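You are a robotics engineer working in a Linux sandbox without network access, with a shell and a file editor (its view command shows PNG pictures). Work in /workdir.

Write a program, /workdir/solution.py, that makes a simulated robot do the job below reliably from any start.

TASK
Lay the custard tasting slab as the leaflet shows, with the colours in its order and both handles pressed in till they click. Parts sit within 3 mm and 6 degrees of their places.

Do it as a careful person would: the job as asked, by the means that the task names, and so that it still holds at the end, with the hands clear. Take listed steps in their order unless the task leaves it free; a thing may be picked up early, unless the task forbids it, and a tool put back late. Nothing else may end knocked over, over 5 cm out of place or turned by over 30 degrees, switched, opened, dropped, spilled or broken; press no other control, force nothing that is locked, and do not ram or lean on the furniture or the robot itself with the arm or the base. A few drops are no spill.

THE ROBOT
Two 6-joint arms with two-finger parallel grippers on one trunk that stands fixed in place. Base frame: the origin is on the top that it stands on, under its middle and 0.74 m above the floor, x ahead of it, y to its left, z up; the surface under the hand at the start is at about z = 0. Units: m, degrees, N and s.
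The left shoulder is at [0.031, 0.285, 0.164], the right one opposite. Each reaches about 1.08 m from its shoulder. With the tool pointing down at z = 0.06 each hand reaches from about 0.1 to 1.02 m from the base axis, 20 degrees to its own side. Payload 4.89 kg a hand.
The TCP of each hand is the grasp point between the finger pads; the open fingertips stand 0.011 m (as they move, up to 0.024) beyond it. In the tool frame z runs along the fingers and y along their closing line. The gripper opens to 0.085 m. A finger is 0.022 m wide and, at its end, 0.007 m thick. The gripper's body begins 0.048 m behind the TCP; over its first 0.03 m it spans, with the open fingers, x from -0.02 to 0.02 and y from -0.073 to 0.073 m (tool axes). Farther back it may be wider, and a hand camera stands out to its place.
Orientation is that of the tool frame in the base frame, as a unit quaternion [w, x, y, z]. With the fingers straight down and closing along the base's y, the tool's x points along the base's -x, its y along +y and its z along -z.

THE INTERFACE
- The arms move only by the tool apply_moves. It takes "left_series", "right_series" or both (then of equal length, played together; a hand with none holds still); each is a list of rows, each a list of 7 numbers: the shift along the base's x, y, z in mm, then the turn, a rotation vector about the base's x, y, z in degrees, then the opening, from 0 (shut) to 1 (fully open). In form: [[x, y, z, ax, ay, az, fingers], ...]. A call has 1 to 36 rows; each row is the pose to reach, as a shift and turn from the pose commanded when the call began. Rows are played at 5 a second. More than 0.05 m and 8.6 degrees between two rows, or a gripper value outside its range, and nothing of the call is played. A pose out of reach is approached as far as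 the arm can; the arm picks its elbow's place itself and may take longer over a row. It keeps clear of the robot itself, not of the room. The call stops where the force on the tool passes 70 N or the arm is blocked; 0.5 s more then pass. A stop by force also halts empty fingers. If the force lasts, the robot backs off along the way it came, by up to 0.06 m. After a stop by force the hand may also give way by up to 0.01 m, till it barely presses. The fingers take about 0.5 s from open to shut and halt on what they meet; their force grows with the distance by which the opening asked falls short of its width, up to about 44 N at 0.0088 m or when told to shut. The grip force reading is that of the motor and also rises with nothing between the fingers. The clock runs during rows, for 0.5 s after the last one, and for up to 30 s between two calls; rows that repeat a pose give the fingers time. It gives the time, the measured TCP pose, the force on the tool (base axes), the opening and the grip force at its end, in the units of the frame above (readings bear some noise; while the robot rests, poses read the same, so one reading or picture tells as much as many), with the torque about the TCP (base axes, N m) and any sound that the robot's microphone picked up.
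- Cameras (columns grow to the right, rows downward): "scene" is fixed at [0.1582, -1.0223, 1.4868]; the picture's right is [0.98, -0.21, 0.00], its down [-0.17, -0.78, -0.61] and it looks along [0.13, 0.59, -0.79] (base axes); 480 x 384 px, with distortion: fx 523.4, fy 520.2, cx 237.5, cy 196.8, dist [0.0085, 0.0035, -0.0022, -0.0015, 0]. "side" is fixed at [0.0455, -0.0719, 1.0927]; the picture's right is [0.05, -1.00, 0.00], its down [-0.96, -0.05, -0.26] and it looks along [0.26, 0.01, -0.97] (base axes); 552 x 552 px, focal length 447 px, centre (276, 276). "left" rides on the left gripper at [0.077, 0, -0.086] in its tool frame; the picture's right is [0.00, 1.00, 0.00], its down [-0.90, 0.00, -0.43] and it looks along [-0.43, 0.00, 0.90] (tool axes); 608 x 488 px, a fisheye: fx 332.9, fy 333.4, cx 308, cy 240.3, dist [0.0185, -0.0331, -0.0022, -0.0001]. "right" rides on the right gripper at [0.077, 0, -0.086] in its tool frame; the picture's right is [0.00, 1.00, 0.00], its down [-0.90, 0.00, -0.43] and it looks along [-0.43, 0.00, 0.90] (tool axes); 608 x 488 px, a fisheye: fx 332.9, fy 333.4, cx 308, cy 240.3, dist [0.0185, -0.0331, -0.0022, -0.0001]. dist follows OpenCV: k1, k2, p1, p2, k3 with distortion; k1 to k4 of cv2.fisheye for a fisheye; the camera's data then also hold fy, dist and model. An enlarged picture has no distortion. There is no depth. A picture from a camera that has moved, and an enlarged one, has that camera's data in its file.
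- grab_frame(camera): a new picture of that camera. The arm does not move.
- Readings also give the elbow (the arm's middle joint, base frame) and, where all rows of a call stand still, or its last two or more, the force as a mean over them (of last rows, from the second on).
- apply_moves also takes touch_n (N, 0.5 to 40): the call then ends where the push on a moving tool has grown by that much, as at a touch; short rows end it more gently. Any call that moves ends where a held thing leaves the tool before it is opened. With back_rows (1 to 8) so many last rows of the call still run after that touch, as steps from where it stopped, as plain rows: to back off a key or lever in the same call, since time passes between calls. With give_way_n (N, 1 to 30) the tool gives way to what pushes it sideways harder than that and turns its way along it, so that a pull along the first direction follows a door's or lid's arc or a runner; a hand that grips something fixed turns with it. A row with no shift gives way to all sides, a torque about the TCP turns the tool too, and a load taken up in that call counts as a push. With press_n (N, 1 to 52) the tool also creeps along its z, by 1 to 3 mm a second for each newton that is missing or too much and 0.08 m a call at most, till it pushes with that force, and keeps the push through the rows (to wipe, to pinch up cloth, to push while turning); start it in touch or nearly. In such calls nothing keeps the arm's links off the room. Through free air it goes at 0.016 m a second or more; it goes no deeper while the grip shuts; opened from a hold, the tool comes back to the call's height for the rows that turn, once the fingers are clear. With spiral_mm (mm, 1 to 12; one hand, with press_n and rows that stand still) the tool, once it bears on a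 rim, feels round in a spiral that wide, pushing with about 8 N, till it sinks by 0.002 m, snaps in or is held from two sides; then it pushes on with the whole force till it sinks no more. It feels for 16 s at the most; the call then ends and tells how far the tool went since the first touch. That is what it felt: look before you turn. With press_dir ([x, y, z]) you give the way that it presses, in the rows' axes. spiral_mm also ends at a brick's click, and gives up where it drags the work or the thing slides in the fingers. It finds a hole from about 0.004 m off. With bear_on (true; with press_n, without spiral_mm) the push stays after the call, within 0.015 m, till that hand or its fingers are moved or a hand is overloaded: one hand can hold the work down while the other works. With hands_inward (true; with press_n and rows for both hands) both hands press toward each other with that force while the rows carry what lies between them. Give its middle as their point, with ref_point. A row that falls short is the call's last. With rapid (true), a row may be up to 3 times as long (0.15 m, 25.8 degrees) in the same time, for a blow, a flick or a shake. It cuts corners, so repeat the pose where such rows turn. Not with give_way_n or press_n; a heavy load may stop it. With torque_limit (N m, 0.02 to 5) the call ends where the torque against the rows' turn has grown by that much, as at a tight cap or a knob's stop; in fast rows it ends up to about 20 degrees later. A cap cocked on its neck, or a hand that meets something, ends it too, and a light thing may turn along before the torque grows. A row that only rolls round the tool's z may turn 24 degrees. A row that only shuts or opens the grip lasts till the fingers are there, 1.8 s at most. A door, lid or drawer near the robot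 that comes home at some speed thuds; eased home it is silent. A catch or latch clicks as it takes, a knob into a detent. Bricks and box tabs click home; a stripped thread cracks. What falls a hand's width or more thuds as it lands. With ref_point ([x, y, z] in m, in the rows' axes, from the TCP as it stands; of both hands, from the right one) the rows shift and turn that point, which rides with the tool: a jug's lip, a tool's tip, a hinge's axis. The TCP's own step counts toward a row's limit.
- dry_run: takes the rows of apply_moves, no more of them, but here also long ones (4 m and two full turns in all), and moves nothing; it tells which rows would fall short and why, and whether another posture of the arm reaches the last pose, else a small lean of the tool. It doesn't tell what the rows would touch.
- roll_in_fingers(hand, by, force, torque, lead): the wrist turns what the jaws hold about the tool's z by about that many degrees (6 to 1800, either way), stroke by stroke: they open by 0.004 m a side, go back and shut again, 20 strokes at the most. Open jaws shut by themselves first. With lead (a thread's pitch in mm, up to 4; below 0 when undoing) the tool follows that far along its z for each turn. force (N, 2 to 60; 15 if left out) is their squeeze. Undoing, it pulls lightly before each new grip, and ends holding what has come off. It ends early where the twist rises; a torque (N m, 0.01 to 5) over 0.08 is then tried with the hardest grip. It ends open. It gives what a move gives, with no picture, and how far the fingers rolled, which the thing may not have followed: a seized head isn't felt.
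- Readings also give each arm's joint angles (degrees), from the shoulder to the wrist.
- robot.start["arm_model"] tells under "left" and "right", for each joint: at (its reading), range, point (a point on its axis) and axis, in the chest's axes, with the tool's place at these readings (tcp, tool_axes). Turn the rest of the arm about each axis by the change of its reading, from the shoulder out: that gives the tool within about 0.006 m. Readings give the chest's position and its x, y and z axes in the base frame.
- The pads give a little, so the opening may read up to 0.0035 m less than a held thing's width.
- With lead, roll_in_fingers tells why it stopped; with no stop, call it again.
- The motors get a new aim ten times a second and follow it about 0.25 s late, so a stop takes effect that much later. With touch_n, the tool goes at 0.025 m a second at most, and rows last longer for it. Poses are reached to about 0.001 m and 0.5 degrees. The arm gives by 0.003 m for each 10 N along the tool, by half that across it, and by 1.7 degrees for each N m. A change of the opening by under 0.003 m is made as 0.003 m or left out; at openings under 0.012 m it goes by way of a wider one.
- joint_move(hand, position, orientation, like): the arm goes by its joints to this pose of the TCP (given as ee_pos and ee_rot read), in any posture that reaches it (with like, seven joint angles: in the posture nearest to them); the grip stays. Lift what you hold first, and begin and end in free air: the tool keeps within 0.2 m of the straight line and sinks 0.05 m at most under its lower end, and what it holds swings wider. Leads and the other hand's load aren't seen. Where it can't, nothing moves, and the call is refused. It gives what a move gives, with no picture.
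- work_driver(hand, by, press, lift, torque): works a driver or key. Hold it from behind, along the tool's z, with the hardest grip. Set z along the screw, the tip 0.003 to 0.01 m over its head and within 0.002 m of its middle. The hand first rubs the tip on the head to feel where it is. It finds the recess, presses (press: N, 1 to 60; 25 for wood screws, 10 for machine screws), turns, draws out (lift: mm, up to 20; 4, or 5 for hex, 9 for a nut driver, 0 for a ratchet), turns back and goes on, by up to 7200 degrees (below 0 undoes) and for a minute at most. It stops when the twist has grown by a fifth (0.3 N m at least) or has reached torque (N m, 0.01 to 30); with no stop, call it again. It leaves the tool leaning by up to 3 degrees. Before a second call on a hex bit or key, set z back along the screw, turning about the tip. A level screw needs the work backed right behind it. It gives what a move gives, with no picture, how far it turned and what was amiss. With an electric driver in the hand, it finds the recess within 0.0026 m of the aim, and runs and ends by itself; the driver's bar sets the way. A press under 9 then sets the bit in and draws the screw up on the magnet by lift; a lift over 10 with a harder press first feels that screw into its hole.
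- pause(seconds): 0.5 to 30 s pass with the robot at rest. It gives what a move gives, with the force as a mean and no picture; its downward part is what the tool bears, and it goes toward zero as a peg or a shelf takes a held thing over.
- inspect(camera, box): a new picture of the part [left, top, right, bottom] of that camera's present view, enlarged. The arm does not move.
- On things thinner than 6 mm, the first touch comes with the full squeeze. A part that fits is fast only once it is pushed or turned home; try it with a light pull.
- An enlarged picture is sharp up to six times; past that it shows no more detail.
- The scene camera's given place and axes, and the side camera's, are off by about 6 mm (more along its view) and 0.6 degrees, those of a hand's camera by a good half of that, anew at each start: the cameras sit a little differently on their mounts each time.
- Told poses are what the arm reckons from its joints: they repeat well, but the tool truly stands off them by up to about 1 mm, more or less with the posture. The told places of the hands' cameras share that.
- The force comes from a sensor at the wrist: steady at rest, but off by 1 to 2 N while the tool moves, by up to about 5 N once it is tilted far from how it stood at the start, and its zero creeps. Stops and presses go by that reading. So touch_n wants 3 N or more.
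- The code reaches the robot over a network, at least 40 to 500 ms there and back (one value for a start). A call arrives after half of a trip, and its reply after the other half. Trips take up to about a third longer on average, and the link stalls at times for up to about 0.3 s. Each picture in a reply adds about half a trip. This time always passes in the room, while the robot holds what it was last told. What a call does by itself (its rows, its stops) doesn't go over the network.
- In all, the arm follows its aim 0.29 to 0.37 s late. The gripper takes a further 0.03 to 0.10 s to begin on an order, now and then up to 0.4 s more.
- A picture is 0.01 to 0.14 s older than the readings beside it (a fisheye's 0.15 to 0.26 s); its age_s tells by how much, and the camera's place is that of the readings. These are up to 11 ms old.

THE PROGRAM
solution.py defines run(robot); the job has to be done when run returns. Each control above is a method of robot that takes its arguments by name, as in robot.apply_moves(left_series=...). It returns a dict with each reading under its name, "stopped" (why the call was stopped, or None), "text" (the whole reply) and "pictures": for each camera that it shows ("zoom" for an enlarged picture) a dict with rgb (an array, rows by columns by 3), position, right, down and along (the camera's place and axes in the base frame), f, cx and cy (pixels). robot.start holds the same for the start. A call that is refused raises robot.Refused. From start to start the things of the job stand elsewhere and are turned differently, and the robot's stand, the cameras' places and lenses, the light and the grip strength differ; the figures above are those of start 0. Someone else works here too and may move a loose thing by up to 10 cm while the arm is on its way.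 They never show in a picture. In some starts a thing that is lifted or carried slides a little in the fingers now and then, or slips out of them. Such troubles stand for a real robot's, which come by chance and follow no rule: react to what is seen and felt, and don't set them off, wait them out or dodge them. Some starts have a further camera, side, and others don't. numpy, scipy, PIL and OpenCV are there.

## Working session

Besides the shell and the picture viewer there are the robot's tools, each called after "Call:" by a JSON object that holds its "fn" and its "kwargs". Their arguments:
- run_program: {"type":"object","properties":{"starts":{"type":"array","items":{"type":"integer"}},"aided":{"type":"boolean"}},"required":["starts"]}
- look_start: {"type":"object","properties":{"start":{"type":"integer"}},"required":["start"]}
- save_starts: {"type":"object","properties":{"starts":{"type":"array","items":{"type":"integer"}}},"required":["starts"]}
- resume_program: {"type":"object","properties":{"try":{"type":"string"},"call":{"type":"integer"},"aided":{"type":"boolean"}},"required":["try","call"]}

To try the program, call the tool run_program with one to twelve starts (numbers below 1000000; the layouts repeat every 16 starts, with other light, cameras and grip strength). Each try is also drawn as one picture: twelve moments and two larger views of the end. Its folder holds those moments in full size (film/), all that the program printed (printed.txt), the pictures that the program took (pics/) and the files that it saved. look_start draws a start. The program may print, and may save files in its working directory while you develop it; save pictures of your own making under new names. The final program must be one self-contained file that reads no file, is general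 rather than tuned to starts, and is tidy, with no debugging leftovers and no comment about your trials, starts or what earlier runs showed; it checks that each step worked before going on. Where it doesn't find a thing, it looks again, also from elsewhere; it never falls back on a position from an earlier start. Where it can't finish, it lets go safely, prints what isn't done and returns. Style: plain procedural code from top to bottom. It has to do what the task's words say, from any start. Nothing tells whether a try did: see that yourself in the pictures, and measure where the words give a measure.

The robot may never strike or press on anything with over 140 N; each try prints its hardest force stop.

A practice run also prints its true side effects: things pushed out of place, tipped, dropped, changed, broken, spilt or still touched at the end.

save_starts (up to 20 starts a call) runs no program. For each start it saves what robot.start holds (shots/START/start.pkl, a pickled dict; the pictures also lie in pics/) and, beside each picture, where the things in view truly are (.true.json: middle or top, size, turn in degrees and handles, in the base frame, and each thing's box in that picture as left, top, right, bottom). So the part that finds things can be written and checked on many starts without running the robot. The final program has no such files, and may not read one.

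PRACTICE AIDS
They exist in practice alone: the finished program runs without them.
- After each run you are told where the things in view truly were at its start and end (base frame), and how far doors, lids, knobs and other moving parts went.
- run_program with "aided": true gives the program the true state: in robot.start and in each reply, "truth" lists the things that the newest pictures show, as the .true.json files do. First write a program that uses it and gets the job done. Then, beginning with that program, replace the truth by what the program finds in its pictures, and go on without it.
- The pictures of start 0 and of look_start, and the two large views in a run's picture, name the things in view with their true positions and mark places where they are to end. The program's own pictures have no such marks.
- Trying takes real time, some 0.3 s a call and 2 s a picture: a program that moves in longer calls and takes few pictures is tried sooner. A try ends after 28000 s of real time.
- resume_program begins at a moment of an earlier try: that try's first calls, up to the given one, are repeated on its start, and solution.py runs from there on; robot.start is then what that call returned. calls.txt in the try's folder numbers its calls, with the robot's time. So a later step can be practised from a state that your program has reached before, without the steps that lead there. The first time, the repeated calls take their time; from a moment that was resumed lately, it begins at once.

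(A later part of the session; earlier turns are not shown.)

```bash
cd /workdir; ls; wc -l src/*.py; cat ed.py; cat lg.sh; cat build.py
```

```text
base.py
build.py
cal.pkl
cal0.py
cal1.py
cal16.npy
cal16_0.0.npy
cal16_0.5.npy
cal2.py
chk.py
col.pkl
col2.pkl
dev.py
ed.py
ex1.py
ex2.py
ex3.py
ex4.py
ex5.py
found.pkl
found_old.pkl
gt.pkl
lg.sh
meas.py
meas2.py
mont.py
pics
runs
shots
solution.py
src
src_bak1
src_bak2
start0
t1.py
t10.py
t11.py
t12.py
t13.py
t14.py
t2.py
t20.py
t21.py
t22.py
t23.py
t24.py
t25.py
t26.py
t27.py
t28.py
t29.py
t3.py
t30.py
t31.py
t32.py
t4.py
t5.py
t6.py
t7.py
t8.py
t9.py
v
vis0.py
   72 src/a_head.py
   99 src/b_kin.py
  102 src/c_models.py
  197 src/d_vision.py
  210 src/e_search.py
  107 src/f_room.py
  129 src/g_motion.py
  146 src/h_look.py
  194 src/i_plan.py
  360 src/j_task.py
   45 src/t_base.py
   46 src/t_data.py
   68 src/t_phys1.py
   43 src/t_phys2.py
   65 src/z_dev.py
 1883 total
def sub(f,a,b):
    f='/workdir/src/'+f+'.py'; s=open(f).read(); assert s.count(a)==1,(f,a,s.count(a)); open(f,'w').write(s.replace(a,b))
def redef(f,name,new):
    import re
    f='/workdir/src/'+f+'.py'; s=open(f).read()
    m=re.search(r'^def '+name+r'\(.*?(?=^\S|\Z)',s,re.S|re.M); 
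    i=m.start(); j=re.search(r'\n(?=[^\s#]|# -----)|\Z',s[i:]).start()+i
    open(f,'w').write(s[:i]+(new.strip('\n')+'\n\n\n' if new else '')+s[j:].lstrip('\n'))
#!/bin/bash
# lg.sh rundir from [lines]
sed -n "/$2/,\$p" runs/$1/log.txt | grep -E '^ *[0-9]+ +[0-9]+ ' | grep -v -e register -e recheck | sed -E 's/^ *([0-9]+) +[0-9]+ /\1 /; s/0\.0000/0/g' | awk '/ pic /{printf " <%s>", substr($3,1,3); next} {printf "\n%s", substr($0,1,150)}' | head -${3:-40}; echo
import sys,re
mods=['a_head','b_kin','c_models','d_vision','e_search','f_room','g_motion','h_look','i_plan','j_task']
s=''.join(open(f'/workdir/src/{m}.py').read().rstrip('\n')+'\n' for m in mods)
s=re.sub(r'\n+(# -{20})',r'\n\n\n\1',s)
if 'final' in sys.argv: s=''.join(l for l in s.splitlines(True) if not l.rstrip().endswith('# dev'))
else:
    s+=open('/workdir/src/z_dev.py').read()
    for f in sys.argv[1:]: s+=open(f).read()
open('/workdir/solution.py','w').write(s); compile(s,'solution.py','exec'); print(len(s.splitlines()),'lines')
```

```bash
cd /workdir; cat src/a_head.py src/b_kin.py src/c_models.py
```

```text
"""Lays the custard tasting slab. Lengths are in metres, angles in degrees, poses are 4 x 4 matrices."""
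import functools
import itertools
from types import SimpleNamespace as Record

import cv2
import numpy as np
from scipy.optimize import linear_sum_assignment
from scipy.spatial import ConvexHull, cKDTree
from scipy.spatial.distance import cdist
from scipy.spatial.transform import Rotation

MM = 0.001
HANDS = ('left', 'right')
OTHER = {'left': 'right', 'right': 'left'}
SIDE = {'left': 1, 'right': -1}
X, Y, Z = np.eye(3)
rng = np.random.default_rng(0)
state = Record()


class Mishap(Exception):
    """Something did not go as planned."""


# ---------------------------------------------------------------- poses

def pose(position=(0, 0, 0), axes=np.eye(3)):
    T = np.eye(4)
    T[:3, :3], T[:3, 3] = axes, position
    return T


def shift(x=0, y=0, z=0):
    return pose((x, y, z))


def turn(axis, degrees=1):
    return pose(axes=cv2.Rodrigues(np.radians(np.multiply(axis, float(degrees))))[0])


def inverse(T):
    return pose(-T[:3, 3] @ T[:3, :3], T[:3, :3].T)


def apply(T, points):
    return np.asarray(points) @ T[:3, :3].T + T[:3, 3]


def unit(v):
    return v / (np.linalg.norm(v, axis=-1, keepdims=True) + 1e-12)


def cross(a, b):
    return np.array([a[1] * b[2] - a[2] * b[1], a[2] * b[0] - a[0] * b[2], a[0] * b[1] - a[1] * b[0]])


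def angle(a, b):
    return np.degrees(np.arccos(np.clip(unit(a) @ unit(b), -1, 1)))


def difference(A, B):
    """The shift and the rotation vector that take pose A to pose B, in the outer frame."""
    return B[:3, 3] - A[:3, 3], Rotation.from_matrix(B[:3, :3] @ A[:3, :3].T).as_rotvec(degrees=True)


def displaced(T, offset, rotation=(0, 0, 0)):
    return pose(T[:3, 3] + offset, turn(rotation)[:3, :3] @ T[:3, :3])


def block(xs, ys, zs):
    return np.array(list(itertools.product(xs, ys, zs)), float)

# ---------------------------------------------------------------- the arms and grippers

UPPER_ARM, FOREARM, WRIST_OFFSET, WRIST, HAND_LENGTH = 0.425, 0.392, 0.134, 0.1, 0.242
JOINT_LOW = np.array([-160, -85, 10, -55, 20, -168])
JOINT_HIGH = np.array([160, 100, 157, 260, 160, 168])
FULL_GAP = 0.085
LINK_RADIUS = 0.07
DOWN = turn(Y, 180)
CAMERA = shift(0.077, 0, -0.086) @ turn(Y, -25.5) @ turn(Z, 90)
CORNERS, LATTICE = (block(*[np.linspace(0, 1, count)] * 3) for count in (2, 5))


def shoulder(hand):
    return np.array([0.06, 0.42 * SIDE[hand], 0.164])


def arm_plane(hand, swing):
    """The directions along the arm and along its elbow's axis, for a swing in radians."""
    c, s = np.cos(swing), np.sin(swing)
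    return np.array([c, s, 0]), SIDE[hand] * np.array([s, -c, 0])


def forward(hand, joints):
    """The tool's pose, and the points from the shoulder to the wrist's centre."""
    s, q = SIDE[hand], np.radians(joints)
    ahead, across = arm_plane(hand, -s * q[0])
    upper, fore, link = (np.sin(a) * ahead + np.cos(a) * Z for a in (q[1], q[1] + q[2], q[1] + q[2] - q[3] + np.pi / 2))
    chain = np.cumsum([shoulder(hand), UPPER_ARM * upper, FOREARM * fore, WRIST_OFFSET * across, WRIST * link], axis=0)
    z = np.cos(q[4]) * across + s * np.sin(q[4]) * cross(link, across)
    x = -np.cos(q[5]) * link + s * np.sin(q[5]) * cross(z, link)
    return pose(chain[-1] + HAND_LENGTH * z, np.array([x, cross(z, x), z]).T), chain


def solve(hand, T):
    """The joint angles that reach a pose with the elbow up, or None."""
    s, x, z = SIDE[hand], T[:3, 0], T[:3, 2]
    wrist = T[:3, 3] - HAND_LENGTH * z - shoulder(hand)
    radius = np.hypot(wrist[0], wrist[1])
    if radius <= WRIST_OFFSET:
        return None
    swing = np.arctan2(wrist[1], wrist[0]) + s * np.arcsin(WRIST_OFFSET / radius)
    ahead, across = arm_plane(hand, swing)
    link = s * unit(cross(across, z))
    out, up = (wrist - WRIST * link) @ ahead, (wrist - WRIST * link)[2]
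    bend = (out ** 2 + up ** 2 - UPPER_ARM ** 2 - FOREARM ** 2) / (2 * UPPER_ARM * FOREARM)
    if abs(bend) > 1:
        return None
    elbow = np.arccos(bend)
    lift = np.arctan2(out, up) - np.arctan2(FOREARM * np.sin(elbow), UPPER_ARM + FOREARM * bend)
    pitch = lift + elbow + np.pi / 2 - np.arctan2(link @ ahead, link[2]) % (2 * np.pi)
    roll = np.arctan2(s * cross(link, x) @ z, -link @ x)
    return np.degrees([-s * swing, lift, elbow, pitch, np.arccos(np.clip(z @ across, -1, 1)), roll])


def fingertip(gap):
    """How far the fingertips stand beyond the TCP."""
    return np.sqrt(0.057 ** 2 - (gap / 2 - 0.006) ** 2) - 0.033


@functools.cache
def gripper(gap):
    """The hand as rounded boxes in the tool frame, each a lower corner, an upper corner and a radius; fingers first."""
    tip, g = fingertip(gap) / MM, gap / 2 / MM
    finger = [(-11, g, tip - 38, 11, g + 7, tip, 0), (-11, g, tip - 38, 11, g + 15, tip - 6, 0),
              (-14, g, tip - 55, 14, g + 32, tip - 38, 0), (-20, g, -70, 20, min(77, g + 50), tip - 55, 0)]
    mirrored = [(x0, -y1, z0, x1, -y0, z1, r) for x0, y0, z0, x1, y1, z1, r in finger]
    body = [(-20, -70, -90, 20, 70, -48, 0), (-55, -28, -125, 99, 28, -78, 0), (0, 0, -242, 0, 0, -120, 45),
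            (0, 0, -242, 0, 0, -242, 68)]
    return np.float32(finger + mirrored + body) * MM


def stance(hand, joints, gap, load=None):
    """An arm at these joint angles, with balls that cover its links and boxes that cover its hand and its load."""
    T, chain = forward(hand, joints)
    upper_arm = np.linspace(*chain[:2], 8) + 0.138 * unit(chain[3] - chain[2])
    balls = np.vstack([np.linspace(chain[0] * (1, 1, 0), chain[0], 3), upper_arm, np.linspace(*chain[1:3], 7), chain[3]])
    boxes = gripper(gap) if load is None else np.vstack([gripper(gap), np.float32([*load.min(0), *load.max(0), 0])])
    return Record(hand=hand, joints=joints, pose=T, balls=balls, boxes=boxes)


def reach(hand, T, gap, load=None):
    """The arm with its tool at a pose, or None where the joints do not allow it."""
    joints = solve(hand, T)
    allowed = joints is not None and (JOINT_LOW < joints).all() and (joints < JOINT_HIGH).all()
    return stance(hand, joints, gap, load) if allowed else None


def box_points(T, boxes, lattice=CORNERS):
    """Points through a hand's boxes, and the radius at each."""
    points = boxes[:, None, :3] + lattice * (boxes[:, None, 3:6] - boxes[:, None, :3])
    return apply(T, points.reshape(-1, 3)), np.repeat(boxes[:, 6], len(lattice))


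def box_distances(points, T, boxes):
    """How far each point is from the nearest of a hand's boxes."""
    local = np.float32(T[:3, :3].T @ (points - T[:3, 3]).T)
    squares = sum((np.maximum(np.minimum(local[k], boxes[:, k + 3, None]), boxes[:, k, None]) - local[k]) ** 2 for k in range(3))
    return (np.sqrt(squares) - boxes[:, 6:]).min(0)

# ---------------------------------------------------------------- the shapes of the things, drawn in millimetres
# A part's frame has the axes that the slab has once the part is in place: x to the right, y to the back, z up.

UPRIGHT = np.eye(4)


def lathe(*profile, at=(0, 0), sides=32):
    a = np.arange(sides) * 2 * np.pi / sides
    return np.vstack([np.c_[at[0] + r * np.cos(a), at[1] + r * np.sin(a), np.full(sides, z)] for r, z in profile])


def span(middle, size):
    return middle - size / 2, middle + size / 2


def surface(vertices):
    """Points all over a convex solid, and the normals there."""
    hull = ConvexHull(vertices)
    faces = vertices[hull.simplices]
    areas = np.linalg.norm(np.cross(faces[:, 1] - faces[:, 0], faces[:, 2] - faces[:, 0]), axis=1)
    chosen = rng.choice(len(faces), int(hull.area / MM ** 2), p=areas / areas.sum())
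    return np.einsum('nk,nkd->nd', rng.dirichlet([1, 1, 1], len(chosen)), faces[chosen]), hull.equations[chosen, :3]


def thinned(points, spacing):
    return points[np.unique(np.round(points / spacing), axis=0, return_index=True)[1]]


def shape(name, solids, marks=(), rests=(UPRIGHT,)):
    """A union of convex solids, each with its colour; marks are level patches on them, rests the ways it can lie."""
    pieces = [(vertices * MM, colour) for vertices, colour in [*solids, *marks]]
    planes = [np.unique(ConvexHull(vertices).equations.round(7), axis=0) for vertices, _ in pieces[:len(solids)]]
    points, normals = zip(*(surface(vertices) for vertices, _ in pieces[:len(solids)]))
    skin = thinned(np.vstack([vertices for vertices, _ in pieces] + list(points)), (12 if name in ('leaflet', 'post') else 3) * MM)
    colours = np.repeat([colour for _, colour in solids], [len(some) for some in points]).astype(object)
    points, normals = np.vstack(points), np.vstack(normals)
    for sides in planes:
        colours[((points + normals * MM / 2) @ sides[:, :3].T + sides[:, 3] < 0).all(1)] = None
    for vertices, colour in pieces[len(solids):]:
        sides = ConvexHull(vertices[:, :2]).equations
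        colours[(np.abs(points[:, 2] - vertices[0, 2]) < MM / 2) & (points[:, :2] @ sides[:, :2].T + sides[:, 2] < 0).all(1)] = colour
    chosen = {colour: rng.choice(np.flatnonzero(colours == colour), 60 + int(np.sum(colours == colour) / 500))
              for colour in dict.fromkeys(c for _, c in pieces if c != 'fixture')}
    corners = np.vstack([vertices for vertices, _ in pieces])
    middle = (corners.min(0) + corners.max(0)) / 2
    return Record(name=name, pieces=pieces, planes=np.vstack(planes), firsts=np.cumsum([0] + [len(p) for p in planes[:-1]]),
                  skin=skin, corners=thinned(corners[ConvexHull(corners).vertices], 3 * MM),
                  middle=middle, radius=np.linalg.norm(corners - middle, axis=1).max(), rests=rests,
                  loose=name not in ('slab', 'board', 'leaflet', 'post'),
                  probes={colour: (points[some], normals[some]) for colour, some in chosen.items()})


def handle_shape():
    circle = lathe((4.5, 0), sides=12)
    rings = [np.c_[circle[:, 0], 28 + (12 + circle[:, 1]) * np.sin(a), -12 + (12 + circle[:, 1]) * np.cos(a)]
             for a in np.linspace(0, np.pi / 2, 5)]
    half = [np.vstack(pair) for pair in zip(rings, rings[1:])]
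    half += [lathe(*profile, at=(0, 40), sides=12) for profile in
             (((4.5, -12), (4.5, -32)), ((6.6, -32), (6.6, -36)), ((3, -36), (3, -44.5), (1.5, -47.5)))]
    flip = np.array([1, -1, 1])
    solids = [np.vstack([rings[0], rings[0] * flip]), *half, *(v * flip for v in half)]
    return shape('handle', [(v, 'gold') for v in solids], rests=(turn(Y, 90), UPRIGHT))


def spoon_shape():
    bowl = lathe((1, -1.2), (1, -0.6), (0.8, 0.7), (0.5, 2), (0.15, 2.7), sides=24)[:, [0, 2, 1]] * (10.5, 1, 15.1) + (0, 0, 40.9)
    return shape('spoon', [(lathe((3.4, -54.5), (4.4, -53.5), (4.4, 4.9), (3, 7.3), sides=16), 'brown'),
                           (lathe((1.6, 7.3), (1.6, 27.5), sides=8), 'steel'), (bowl, 'steel')], rests=(turn(X, -90), UPRIGHT))


SLAB_TOP, BOARD_TOP = 22, 9
POT_XS, POT_Y, SLOT_Y, BACK_Y = (-105, -35, 35, 105), -4, -64, 58
SPOON_XS, HANDLE_XS = (-115, -58, 58, 115), (-162, 162)
FLAVOURS = ('yellow', 'brown', 'pink', 'green')

SLAB = shape('slab', [(block(span(0, 356), span(0, 170), (-SLAB_TOP, 0)), 'marble')], [
    *((lathe((28, 0), at=(x, POT_Y)), 'dark') for x in POT_XS),
    *((block(span(x, 48.5), span(SLOT_Y, 7), [0]), 'dark') for x in POT_XS),
    *((lathe((6.5, 0), at=(x, BACK_Y)), 'dark') for x in SPOON_XS), (lathe((18.25, 0), at=(0, BACK_Y)), 'dark'),
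    *((lathe((5, 0), at=(x, y)), 'dark') for x in HANDLE_XS for y in (-40, 40))])
HANDLE, SPOON = handle_shape(), spoon_shape()
POTS = {c: shape(c + ' pot', [(lathe((25, 0), (28.1, 31), (28.2, 35), (27.4, 36)), c)], [(lathe((24.5, 36)), 'custard')],
                 (UPRIGHT, turn(X, 88))) for c in FLAVOURS}
TAGS = {c: shape(c + ' tag', [(block(span(0, 43.6), span(0, 3), (0.4, 35.6)), c)], rests=(UPRIGHT, turn(X, 90))) for c in FLAVOURS}
LID = shape('lid', [(lathe((8, 20), (8, 28.3), (6.2, 30)), 'gold'), (lathe((4.6, 13), (4.6, 20), sides=16), 'gold'),
                    (lathe((23.5, 0), (28, 7), (28, 8.4), (15, 13)), 'glass')], rests=(UPRIGHT, turn(X, 135)))
SHAKER = shape('shaker', [(lathe((15.7, 0), (15.7, 48)), 'blue'), (lathe((16.3, 48), (16.3, 55.6), (12.5, 61.2)), 'steel')],
               rests=(UPRIGHT, turn(X, 90)))

PLANK = (block(span(0, 235), span(0, 320), (0, BOARD_TOP)), 'wood')
HOLDERS = list(itertools.product((40, 90), (-140, -60)))
BOARDS = {'left': shape('board', [PLANK]), 'right': shape('board', [
    PLANK, *((lathe((8.3, BOARD_TOP), (8.3, 21), at=at, sides=12), 'fixture') for at in HOLDERS),
    *((block(span(x, 36), span(y + side, 5), (BOARD_TOP, 17)), 'fixture')
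      for x in (-90, -25) for y in (-135, -75) for side in (-4.5, 4.5)),
    *((block(span(x + side, 5), span(y, 8), (BOARD_TOP, 26)), 'fixture')
      for x in (-79.5, -26.5, 26.5, 79.5) for y in (42.5, 101) for side in (-7, 7))])}
SHEET = shift(z=5.5) @ turn(X, 60)
LEAFLET = shape('leaflet', [(apply(SHEET, block(span(0, 422), (0, 301), (-2, 0))), 'paper')])

POST = shape('post', [(lathe((76, 0), (76, 60), (62, 100), (62, 225), sides=20), 'dark')])
```

```bash
cd /workdir; cat src/d_vision.py src/e_search.py
```

```text
# ---------------------------------------------------------------- fitting shapes to pictures

STEPS = 20


def make_view(hand, picture, arms):
    """An enlarged picture with its camera, and both arms as they stood."""
    told = pose(picture['position'], np.array([picture['right'], picture['down'], picture['along']]).T)
    light = cv2.GaussianBlur((picture['rgb'].astype(np.float32) / 255) ** 2.2, (0, 0), 0.7)
    return Record(hand=hand, told=told, pose=told @ state.mount[hand], f=picture['f'], light=light, arms=arms, maps={},
                  centre=np.array([picture['cx'], picture['cy']]) - 0.5)


def project(view, points):
    local = (points - view.pose[:3, 3]) @ view.pose[:3, :3]
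    return local[..., :2] / np.maximum(local[..., 2:], 0.01) * view.f + view.centre


def sample(image, pixels, border=cv2.BORDER_CONSTANT):
    """The image at rows of pixels; not a number outside it."""
    return cv2.remap(image, np.float32(pixels), None, cv2.INTER_LINEAR, borderMode=border, borderValue=(np.nan,) * 4)


def crossings(points, eye, planes, firsts):
    """Where the lines from the points (0) to the eye (1) enter and leave each convex solid."""
    depth = points @ planes[:, :3].T + planes[:, 3]
    rate = depth - (planes[:, :3] @ eye + planes[:, 3]) + 1e-12
    at = depth / rate
    return (np.maximum.reduceat(np.where(rate > 0, at, -9), firsts, axis=1),
            np.minimum.reduceat(np.where(rate < 0, at, 9), firsts, axis=1))


def hidden(view, points, thing):
    """Which points the arms and the other things hide."""
    eye, result = view.pose[:3, 3], np.zeros(len(points), bool)
    rays = unit(points - eye)
    for arm in view.arms.values():
        a, b = apply(inverse(arm.pose), points)[:, None], apply(inverse(arm.pose), eye)
        margin = 0.8 * arm.boxes[:, 6:] + MM / 2
        near, far = (arm.boxes[:, :3] - margin - a) / (b - a), (arm.boxes[:, 3:6] + margin - a) / (b - a)
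        enter, leave = np.minimum(near, far).max(2), np.maximum(near, far).min(2)
        result |= ((leave > np.maximum(enter, 0)) & (enter < 0.8)).any(1)
        depths = np.clip(rays @ (arm.balls - eye).T, 0, np.linalg.norm(points - eye, axis=1)[:, None])
        result |= (np.linalg.norm(eye + depths[..., None] * rays[:, None] - arm.balls, axis=2) < 0.06).any(1)
    for other in state.things:
        if other is not thing and other.pose is not None:
            near = np.linalg.norm(np.cross(apply(other.pose, other.shape.middle) - eye, rays), axis=1) < other.shape.radius
            if near.any():
                back = inverse(other.pose)
                enter, leave = crossings(apply(back, points[near]), apply(back, eye), other.shape.planes, other.shape.firsts)
                result[near] |= (leave > np.maximum(enter, 0.008)).any(1)
    return result


def outline(view, thing, T):
    """Points along the thing's visible outlines, with their outward normals in the picture and their colours."""
    form, eye = thing.shape, view.pose[:3, 3]
    scale = np.linalg.norm(apply(T, form.middle) - eye) / view.f
    spacing = max(4, (form.radius / 30) / scale)
    points, normals, owners = [], [], []
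    for index, (vertices, _) in enumerate(form.pieces):
        world = apply(T, vertices)
        pixels = project(view, world)
        loop = cv2.convexHull(np.float32(pixels), returnPoints=False)[:, 0]
        loop = np.append(loop, loop[0])
        sides = np.diff(pixels[loop], axis=0)
        run = np.append(0, np.cumsum(np.hypot(*sides.T) + 1e-9))
        at = np.arange(min(spacing, run[-1]) / 2, run[-1], spacing)[:400]
        side = np.searchsorted(run, at) - 1
        share = ((at - run[side]) / (run[side + 1] - run[side]))[:, None]
        points.append(world[loop[side]] * (1 - share) + world[loop[side + 1]] * share)
        normals.append(unit(sides[side, ::-1] * (1, -1)))
        owners.append(np.full(len(at), index))
    points, normals, owners = np.vstack(points), np.vstack(normals), np.concatenate(owners)
    colours = np.array([colour for _, colour in form.pieces])
    solids = colours[:len(form.firsts)]
    beside = points + 0.3 * MM * normals @ view.pose[:3, :2].T
    enter, leave = crossings(apply(inverse(T), beside), apply(inverse(T), eye), form.planes, form.firsts)
    covered = (leave > enter) & ((colours[owners, None] == solids) | ((leave > 0.008) & (solids != 'glass')))
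    shown = ~covered.any(1)
    shown[shown] = ~hidden(view, points[shown], thing)
    return points[shown], normals[shown], colours[owners[shown]]


def edge_profiles(view, thing, T, reach):
    """Lines across the thing's outlines: their points, directions and steps, and along each the marks of an edge."""
    points, normals, colours = outline(view, thing, T)
    pixels = project(view, points)
    inside = ((pixels > 3) & (pixels < np.array(view.light.shape[1::-1]) - 4)).all(1)
    if not inside.any():
        return None
    points, normals, colours, pixels = points[inside], normals[inside], colours[inside], pixels[inside]
    scale = (points - view.pose[:3, 3]) @ view.pose[:3, 2] / view.f
    step = np.maximum(max(reach / STEPS, MM / 8) / scale, 0.5)[:, None, None]
    lines = pixels[:, None] + np.arange(-STEPS - 6, STEPS + 7)[:, None] * step * normals[:, None]
    along = normals[:, None, ::-1] * (1, -1) * 1.5
    light = sum(sample(view.light, lines + k * along, cv2.BORDER_REPLICATE) for k in (-1, 0, 1)) / 3
    rise = light[:, 8:-4] - light[:, 4:-8]
    change = rise / (cv2.blur(light, (13, 1))[:, 6:-6] + 0.01)
    shade = change.mean(2)
    contrast = np.sqrt(shade ** 2 + 6 * ((change - shade[..., None]) ** 2).sum(2))
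    score = contrast / (contrast + 0.3) * ((colours != 'dark')[:, None] | (shade > 0))
    for colour in set(colours) & set(TINTS) - {'dark', 'marble', 'paper'}:
        chance = cv2.blur(sample(colour_map(view, colour), lines[colours == colour], cv2.BORDER_REPLICATE), (5, 1))
        drop = np.clip(chance[:, 2:-10] - chance[:, 10:-2], -0.2, 0.5)
        score[colours == colour] *= 0.8 + 0.4 * drop if colour in ('steel', 'glass') else 0.35 + 1.3 * drop
    across = np.c_[normals, -(normals * (pixels - view.centre)).sum(1) / view.f] @ view.pose[:3, :3].T
    return points, across, step.ravel() * scale, score, np.linalg.norm(rise, axis=2)


def all_profiles(views, thing, T, reach):
    found = [profiles for profiles in (edge_profiles(view, thing, T, reach) for view in views) if profiles]
    return [np.concatenate(column) for column in zip(*found)] if sum(len(f[0]) for f in found) >= 12 else None


def nearest_edges(steps, score, rise, reach):
    """For each line, the offset of its likeliest edge and that edge's score."""
    places, row = np.arange(-STEPS, STEPS + 1), np.arange(len(score))
    best = np.argmax(score * np.exp(-0.7 * (places / np.maximum(reach / steps, 4)[:, None]) ** 2), axis=1).clip(4, 2 * STEPS - 4)
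    steepest = np.argmax(rise[row[:, None], best[:, None] + np.arange(-3, 4)], axis=1) - 3
    sharp = np.abs(steepest) < 3
    before, top, after = (np.where(sharp, rise[row, best + steepest + k], score[row, best + k]) for k in (-1, 0, 1))
    between = np.clip((before - after) / (before - 2 * top + after - 1e-9), -1, 1) / 2
    return (places[best] + steepest * sharp + between) * steps, score[row, best]


def boldest_step(rows, steps, score, reach, stiffness, pull):
    """The change of pose that puts the most edge under the outlines, found by narrowing random trials."""
    mean, spread = np.zeros(6), np.linalg.inv(stiffness + rows.T @ rows / len(rows) * 12 / reach ** 2)
    padded, row = np.pad(score, ((0, 0), (1, 1))), np.arange(len(rows))
    for _ in range(10):
        trials = np.vstack([mean, np.zeros(6), rng.multivariate_normal(mean, spread, 200, method='eigh')])
        places = np.clip(trials @ rows.T / steps + STEPS + 1.5, 0, 2 * STEPS + 2).astype(int)
        merit = padded[row, places].mean(1) - 0.004 * ((trials - pull) @ stiffness * (trials - pull)).sum(1)
        best = trials[np.argsort(-merit)[:16]]
        mean, spread = best.mean(0), 0.3 * spread + 0.7 * np.cov(best.T)
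    return best[0]


def robust_step(rows, offsets, score, reach, stiffness, pull):
    """The change of the unknowns that best explains the edges' offsets, against a spring toward pull."""
    step, trust = np.zeros(rows.shape[1]), np.clip(score / 0.3, 0, 1) ** 2
    for spread in reach * np.array([0.8, 0.5, 0.35, 0.25]):
        weights = trust / (1 + ((offsets - rows @ step) / max(spread, 0.4 * MM)) ** 2) ** 2 / (0.8 * MM) ** 2
        step = np.linalg.solve((rows.T * weights) @ rows + stiffness, (rows.T * weights) @ offsets + stiffness @ pull)
    return step


def springs(millimetres, degrees, axes=np.eye(3)):
    """The stiffness of a belief in a pose that is unsure by so much along and about the axes."""
    both = np.kron(np.eye(2), axes)
    return both @ np.diag(np.r_[np.ones(3) * millimetres * MM, np.ones(3) * np.radians(degrees)] ** -2.0) @ both.T


def fit(thing, views, guess, stiffness, reaches=(6, 3), pivot=None):
    """The pose near the guess at which the thing's outlines lie on the pictures' edges, and the share of them that do."""
    T, pivot = guess, shift(*(thing.shape.middle if pivot is None else pivot))
    for turn_number, reach in enumerate(np.array([*reaches, 1.5, 1]) * MM):
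        profiles = all_profiles(views, thing, T, reach)
        if profiles is None:
            return guess, 0.0
        points, across, steps, score, rise = profiles
        rows = np.c_[across, np.cross(points - (T @ pivot)[:3, 3], across)]
        offset, rotation = difference(T @ pivot, guess @ pivot)
        pull = np.r_[offset, np.radians(rotation)]
        if turn_number < len(reaches):
            step = boldest_step(rows, steps, score, reach, stiffness, pull)
        else:
            offsets, score = nearest_edges(steps, score, rise, reach)
            step = robust_step(rows, offsets, score, reach, stiffness, pull)
        T = displaced(T @ pivot, step[:3], np.degrees(step[3:])) @ inverse(pivot)
    return T, float(np.mean((np.abs(offsets - rows @ step) < np.maximum(0.6 * MM, 2.5 * steps)) * np.clip(score / 0.3, 0, 1)))


def calibrate(hand, views, slab):
    """Fits the camera's place on the hand and the slab's pose together; gives the share of outlines that agree."""
    stiffness = np.zeros((12, 12))
    stiffness[:6, :6], stiffness[6:, 6:] = springs((50, 50, 0.5), (0.1, 0.1, 20)), springs(5, 0.6)
    for reach in np.array([8, 5, 3, 2, 1.3, 1]) * MM:
        found = []
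        for view in views:
            profiles = all_profiles([view], slab, slab.pose, 1.5 * reach)
            if profiles is None:
                return 0.0
            (points, across), axes = profiles[:2], view.pose[:3, :3]
            found.append(np.c_[across, np.cross(points - slab.pose[:3, 3], across), -across @ axes,
                               -np.cross(points - view.pose[:3, 3], across) @ axes, np.transpose(nearest_edges(*profiles[2:], reach))])
        found = np.vstack(found)
        offset, rotation = difference(state.mount[hand], np.eye(4))
        pull = np.r_[0, 0, SLAB_TOP * MM - slab.pose[2, 3], cross(slab.pose[:3, 2], Z), offset, np.radians(rotation)]
        step = robust_step(found[:, :12], found[:, 12], found[:, 13], reach, stiffness, pull)
        slab.pose = displaced(slab.pose, step[:3], np.degrees(step[3:6]))
        state.mount[hand] = state.mount[hand] @ displaced(np.eye(4), step[6:9], np.degrees(step[9:]))
        for view in views:
            view.pose = view.told @ state.mount[hand]
    return float(np.mean(np.abs(found[:, 12]) < 0.6 * MM))


# ---------------------------------------------------------------- finding things by their colours
# A tint is the mean and the spread of three mixes of log red, green and blue against the marble: warmth, purple, level.

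MIXES = np.float32([[0.5, 0, -0.5], [0.64, -1, 0.36], [0, 1, 0]])
TINTS = {'wood': ((0.54, 0.04, -1.0), (0.13, 0.045, 0.65)), 'table': ((-0.06, -0.37, -0.85), (0.12, 0.07, 0.65)),
         'marble': ((0, 0, -0.1), (0.07, 0.03, 0.45)), 'dark': ((0.21, 0.09, -2.5), (0.1, 0.04, 0.45)),
         'paper': ((0.2, -0.01, -0.6), (0.1, 0.04, 0.5)), 'gold': ((1.2, -0.3, -1.2), (0.35, 0.11, 0.9)),
         'custard': ((1.28, -0.17, -1.2), (0.28, 0.17, 0.7)), 'yellow': ((0.93, -0.32, -0.5), (0.17, 0.09, 0.65)),
         'brown': ((0.66, 0.21, -2.05), (0.24, 0.065, 0.6)), 'pink': ((0.53, 1.1, -1.7), (0.15, 0.32, 0.7)),
         'green': ((0.55, -0.77, -0.85), (0.15, 0.17, 0.6)), 'blue': ((-0.3, 0, -2.0), (0.35, 0.1, 0.5)),
         'steel': ((0, 0.01, -0.5), (0.19, 0.06, 0.9)), 'glass': ((0.04, -0.07, -0.4), (0.16, 0.08, 0.75))}
LOOK_ALIKE = ({'gold', 'custard'}, {'gold', 'yellow'}, {'marble', 'steel', 'glass'}, {'paper', 'steel', 'glass'},
              {'blue', 'steel'}, {'blue', 'dark'}, {'wood', 'dark'}, {'wood', 'paper'})
UNSEEN = 0.18
ON_TABLE = springs((20, 20, 0.5), (0.1, 0.1, 10))


def colour_map(view, colour):
    """For each pixel, the chance that it shows the colour."""
    if not view.maps:
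        features, likely = cv2.split((np.log(view.light + 0.003) - np.float32(state.white[view.hand])) @ MIXES.T), {}
        for name, (means, spreads) in TINTS.items():
            off = sum(((feature - mean) / spread) ** 2 for feature, mean, spread in zip(features, means, spreads))
            likely[name] = (1 + off / 8) ** -5.5 * ((3 if name in ('wood', 'table') else 1) / float(np.prod(spreads)))
        for name in TINTS:
            rivals = sum(likely[other] for other in TINTS if other == name or not any({name, other} <= a for a in LOOK_ALIKE))
            view.maps[name] = np.uint8(255 * likely[name] / (rivals + 0.02))
    return view.maps[colour] / np.float32(255)


def colour_clues(view, thing):
    """The maps of the thing's colours, without the fingers, the other known things and wide dull patches."""
    arm = view.arms[view.hand]
    solids = np.split(box_points(arm.pose, arm.boxes[:8])[0], 8)
    for other in state.things:
        if other is not thing and other.pose is not None:
            solids += [apply(other.pose, vertices) for vertices, colour in other.shape.pieces if colour not in ('marble', 'wood', 'fixture')]
    explained = np.zeros(view.light.shape[:2], np.uint8)
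    for vertices in solids:
        if ((vertices - view.pose[:3, 3]) @ view.pose[:3, 2] > 0.01).all():
            cv2.fillConvexPoly(explained, cv2.convexHull(np.int32(project(view, vertices).round())), 1)
    explained = cv2.dilate(explained, np.ones((3, 3))) > 0
    clues, around = {}, (int(0.12 / view.pose[2, 3] * view.f),) * 2
    for colour in thing.shape.probes:
        chance = cv2.GaussianBlur(np.where(explained, np.float32(UNSEEN), colour_map(view, colour)), (0, 0), 1.5)
        clues[colour] = np.maximum(chance - cv2.blur(chance, around), 0) if colour in ('brown', 'blue', 'steel') else chance
    return clues


def colour_score(form, views, clues, poses):
    """For each pose, how well the pictures show the shape's colours there."""
    scores = []
    for colour, (points, normals) in form.probes.items():
        found = weight = 0
        for view, maps in zip(views, clues):
            local = np.float32(inverse(view.pose) @ poses)
            axes, origin = local[:, :3, :3], local[:, :3, 3:]
            seen = axes @ np.float32(points.T) + origin
            pixels = (seen[:, :2] / np.maximum(seen[:, 2:], 0.01) * view.f).transpose(0, 2, 1) + view.centre
            facing = np.maximum(0, -unit((origin * axes).sum(1)) @ np.float32(normals.T))
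            values = sample(maps[colour], pixels)
            facing = np.where(np.isnan(values), 0.3 * facing, facing)
            found, weight = found + (facing * np.nan_to_num(values, nan=UNSEEN)).sum(1), weight + facing.sum(1)
        scores.append((found + UNSEEN / 5) / (weight + 0.2))
    return np.sqrt(scores[0] * np.mean(scores, axis=0))


def random_turns(spreads, count):
    return Rotation.from_rotvec(rng.normal(size=(count, 3)) * spreads, degrees=True).as_matrix()


def lowest(form, poses):
    return (poses[:, 2, :3] @ form.corners.T).min(1) + poses[:, 2, 3]


def random_poses(form, view, clue, rest, count):
    """Resting poses that put some point of the shape on some pixel of its main colour."""
    chances = np.float64(clue.ravel() * (clue.ravel() > 0.45)) + 1e-9
    rows, columns = np.unravel_index(rng.choice(clue.size, count, p=chances / chances.sum()), clue.shape)
    rays = np.c_[(np.c_[columns, rows] - view.centre) / view.f, np.ones(count)] @ view.pose[:3, :3].T
    loose, poses = form.loose, np.tile(np.eye(4), (count, 1, 1))
    poses[:, :3, :3] = random_turns((0, 0, 999), count) @ random_turns((6 * loose, 6 * loose, 0), count) @ rest[:3, :3]
    points = next(iter(form.probes.values()))[0]
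    anchors = np.einsum('nij,nj->ni', poses[:, :3, :3], points[rng.integers(len(points), size=count)])
    heights = anchors[:, 2] - lowest(form, poses) + loose * rng.choice([0, 9, 9, 14, 20], count) * MM
    poses[:, :3, 3] = view.pose[:3, 3] + rays * ((heights - view.pose[2, 3]) / np.minimum(rays[:, 2], -0.1))[:, None] - anchors
    return poses


def oddness(form, poses, rest):
    """A penalty for floating, sunk and tilted poses, and for those off the table."""
    middles = poses[:, :3] @ np.append(form.middle, 1)
    return (40 * np.maximum(0, np.abs(lowest(form, poses) - 0.024) - 0.026) + 0.6 * (1 - poses[:, 2, :3] @ rest[2, :3])
            + (np.abs(middles[:, :2] - (0.41, 0.04)) > (0.3, 0.66)).any(1))


def best_distinct(form, poses, scores, count, spacing):
    """The indices of the best poses, of which no two put the shape in nearly the same place."""
    order = np.argsort(-scores)
    marks = poses[order, :3] @ np.c_[[form.middle, form.middle + Z * form.radius / 2], [1, 1]].T
    chosen = []
    while len(order) and len(chosen) < count:
        chosen.append(order[0])
        apart = np.abs(marks - marks[0]).max((1, 2)) > spacing
        order, marks = order[apart], marks[apart]
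    return chosen


def likely_poses(form, views, clues, count):
    """For each way of resting, up to so many poses at which the shape's colours show in the pictures."""
    found = []
    for rest in form.rests:
        poses = np.vstack([random_poses(form, view, next(iter(maps.values())), rest, 6000 // len(views))
                           for view, maps in zip(views, clues)])
        scores = colour_score(form, views, clues, poses) - oddness(form, poses, rest)
        poses = poses[best_distinct(form, poses, scores, 8 * count, form.radius / 4)]
        for step in np.geomspace(0.12, 0.012, 18):
            trials = np.repeat(poses, 10, axis=0)
            freedom = (np.arange(len(trials)) % 10 > 0)[:, None] * step
            middles = trials[:, :3] @ np.append(form.middle, 1)
            middles += rng.normal(size=middles.shape) * freedom * (1, 1, form.loose) * form.radius * 0.7
            trials[:, :3, :3] = random_turns(freedom * (form.loose, form.loose, 1) * 60, len(trials)) @ trials[:, :3, :3]
            trials[:, :3, 3] = middles - trials[:, :3, :3] @ form.middle
            scores = (colour_score(form, views, clues, trials) - oddness(form, trials, rest)).reshape(-1, 10)
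            poses = trials[np.arange(len(poses)) * 10 + scores.argmax(1)]
        scores = scores.max(1)
        found += [poses[i] for i in best_distinct(form, poses, scores, count, form.radius / 3) if scores[i] > 0.22]
    return found


def sightings(thing, views, T):
    """In how many of the views most of the thing shows."""
    points = apply(T, thing.shape.corners)
    inside = [(np.abs(project(view, points) - view.light.shape[0] / 2) < view.light.shape[0] / 2).all(1) for view in views]
    return sum(np.mean(some & ~hidden(view, points, thing)) > 0.45 for view, some in zip(views, inside))


def clashes(form, T):
    """Whether a known part already fills much of that place."""
    skins = [apply(other.pose, other.shape.skin) for other in state.things if other.pose is not None and other.shape.loose]
    return bool(skins) and np.mean(cKDTree(np.vstack(skins)).query(apply(T, form.skin))[0] < 3 * MM) > 0.3


def find(things, views):
    """Looks in the views for things of one shape and gives poses to those that it finds."""
    thing, form = things[0], things[0].shape
    clues, found = [colour_clues(view, thing) for view in views], []
    guesses = likely_poses(form, views, clues, len(things) + 2)
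    for guess in guesses if form.loose else guesses + [T @ turn(Z, 180) for T in guesses]:
        T, support = fit(thing, views, guess, *((springs(5, 12), (8, 3)) if form.loose else (ON_TABLE, (40, 24, 8) if form is not SLAB else (24, 8))))
        colour = colour_score(form, views, clues, T[None])[0]
        if support > (0.7 if form.loose else 0.55) and colour > 0.28 and sightings(thing, views, T) >= min(2, len(views)):
            found.append((support * (1 + colour), T))
    for _, T in sorted(found, key=lambda entry: -entry[0]):
        missing = [thing for thing in things if thing.pose is None]
        if missing and not (form.loose and clashes(form, T)):
            missing[0].pose = T


def take_white(hand, views, slab):
    """Takes the marble, or while the slab is not found the palest pixels, as that camera's white."""
    if slab.pose is None:
        light = views[0].light[::4, ::4].reshape(-1, 3)
        light = light[np.argsort(light.min(1))][int(0.9 * len(light)):int(0.97 * len(light))]
    else:
        points, normals = SLAB.probes['marble']
        points = apply(slab.pose, points[normals[:, 2] > 0.9])
        light = np.vstack([sample(view.light, project(view, points)[None])[0] for view in views])
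        light = light[light.max(1) <= max(0.93, np.nanpercentile(light.max(1), 15))]
    state.white[hand] = np.log(np.median(light, axis=0) + 0.003)
    for view in views:
        view.maps.clear()


def table_edge(views, starts, outward):
    """How far outward the table's green is seen to go, from these starting points."""
    grid = starts[:, None] + np.arange(0, 0.4, 0.005)[:, None] * outward
    chances = np.array([sample(colour_map(view, 'table'), project(view, grid)) for view in views])
    green = cv2.blur(np.nan_to_num(chances).max(0), (5, 1)) > 0.5
    return np.percentile([line[np.flatnonzero(row).max(initial=0)] @ outward for line, row in zip(grid, green)], 70)


def find_leaflet(leaflet, view):
    """The paper takes the colour of the light, so it is found by its edges alone."""
    guesses = [shift(x, y) @ turn(Z, -90) for x in np.arange(0.44, 0.65, 0.04) for y in np.arange(-0.2, 0.25, 0.04)]
    found = []
    for guess in guesses:
        if sightings(leaflet, [view], guess):
            T, support = fit(leaflet, [view], guess, springs((20, 20, 3), (0.5, 0.5, 3)), (30, 8))
            shown = (np.abs(project(view, apply(T, LEAFLET.skin)) - view.light.shape[0] / 2) < view.light.shape[0] / 2).all(1)
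            found.append((support * shown.mean(), T))
    merit, T = max(found, key=lambda entry: entry[0], default=(0, None))
    leaflet.pose = T if merit > 0.7 else None


def read_order(view, leaflet):
    """The flavours from left to right, as the leaflet's two pictures of the tags show them; None if they are unclear."""
    patch = block(np.arange(-4, 5), np.arange(-3, 4), [0])
    shown = np.zeros((4, 3))
    for place, height in itertools.product(range(4), (42.7, 143.1)):
        points = apply(SHEET, patch + (-37.5 + 20.5 * place, height - 4.3 * place, 0)) * MM
        light = sample(view.light, project(view, apply(leaflet.pose, points))[None], cv2.BORDER_REPLICATE)[0]
        shown[place] += MIXES @ np.log(np.median(light, axis=0) + 0.003)
    tints = np.array([TINTS[flavour][0] for flavour in FLAVOURS])
    likeness = (shown - shown.mean(0)) / shown.std(0) @ ((tints - tints.mean(0)) / tints.std(0)).T / 12
    order = linear_sum_assignment(-likeness)[1]
    dev_log('leaflet', likeness[range(4), order].sum(), order, leaflet.pose[:3, 3])  # dev
    return [FLAVOURS[i] for i in order] if likeness[range(4), order].sum() > 0.8 else None
```

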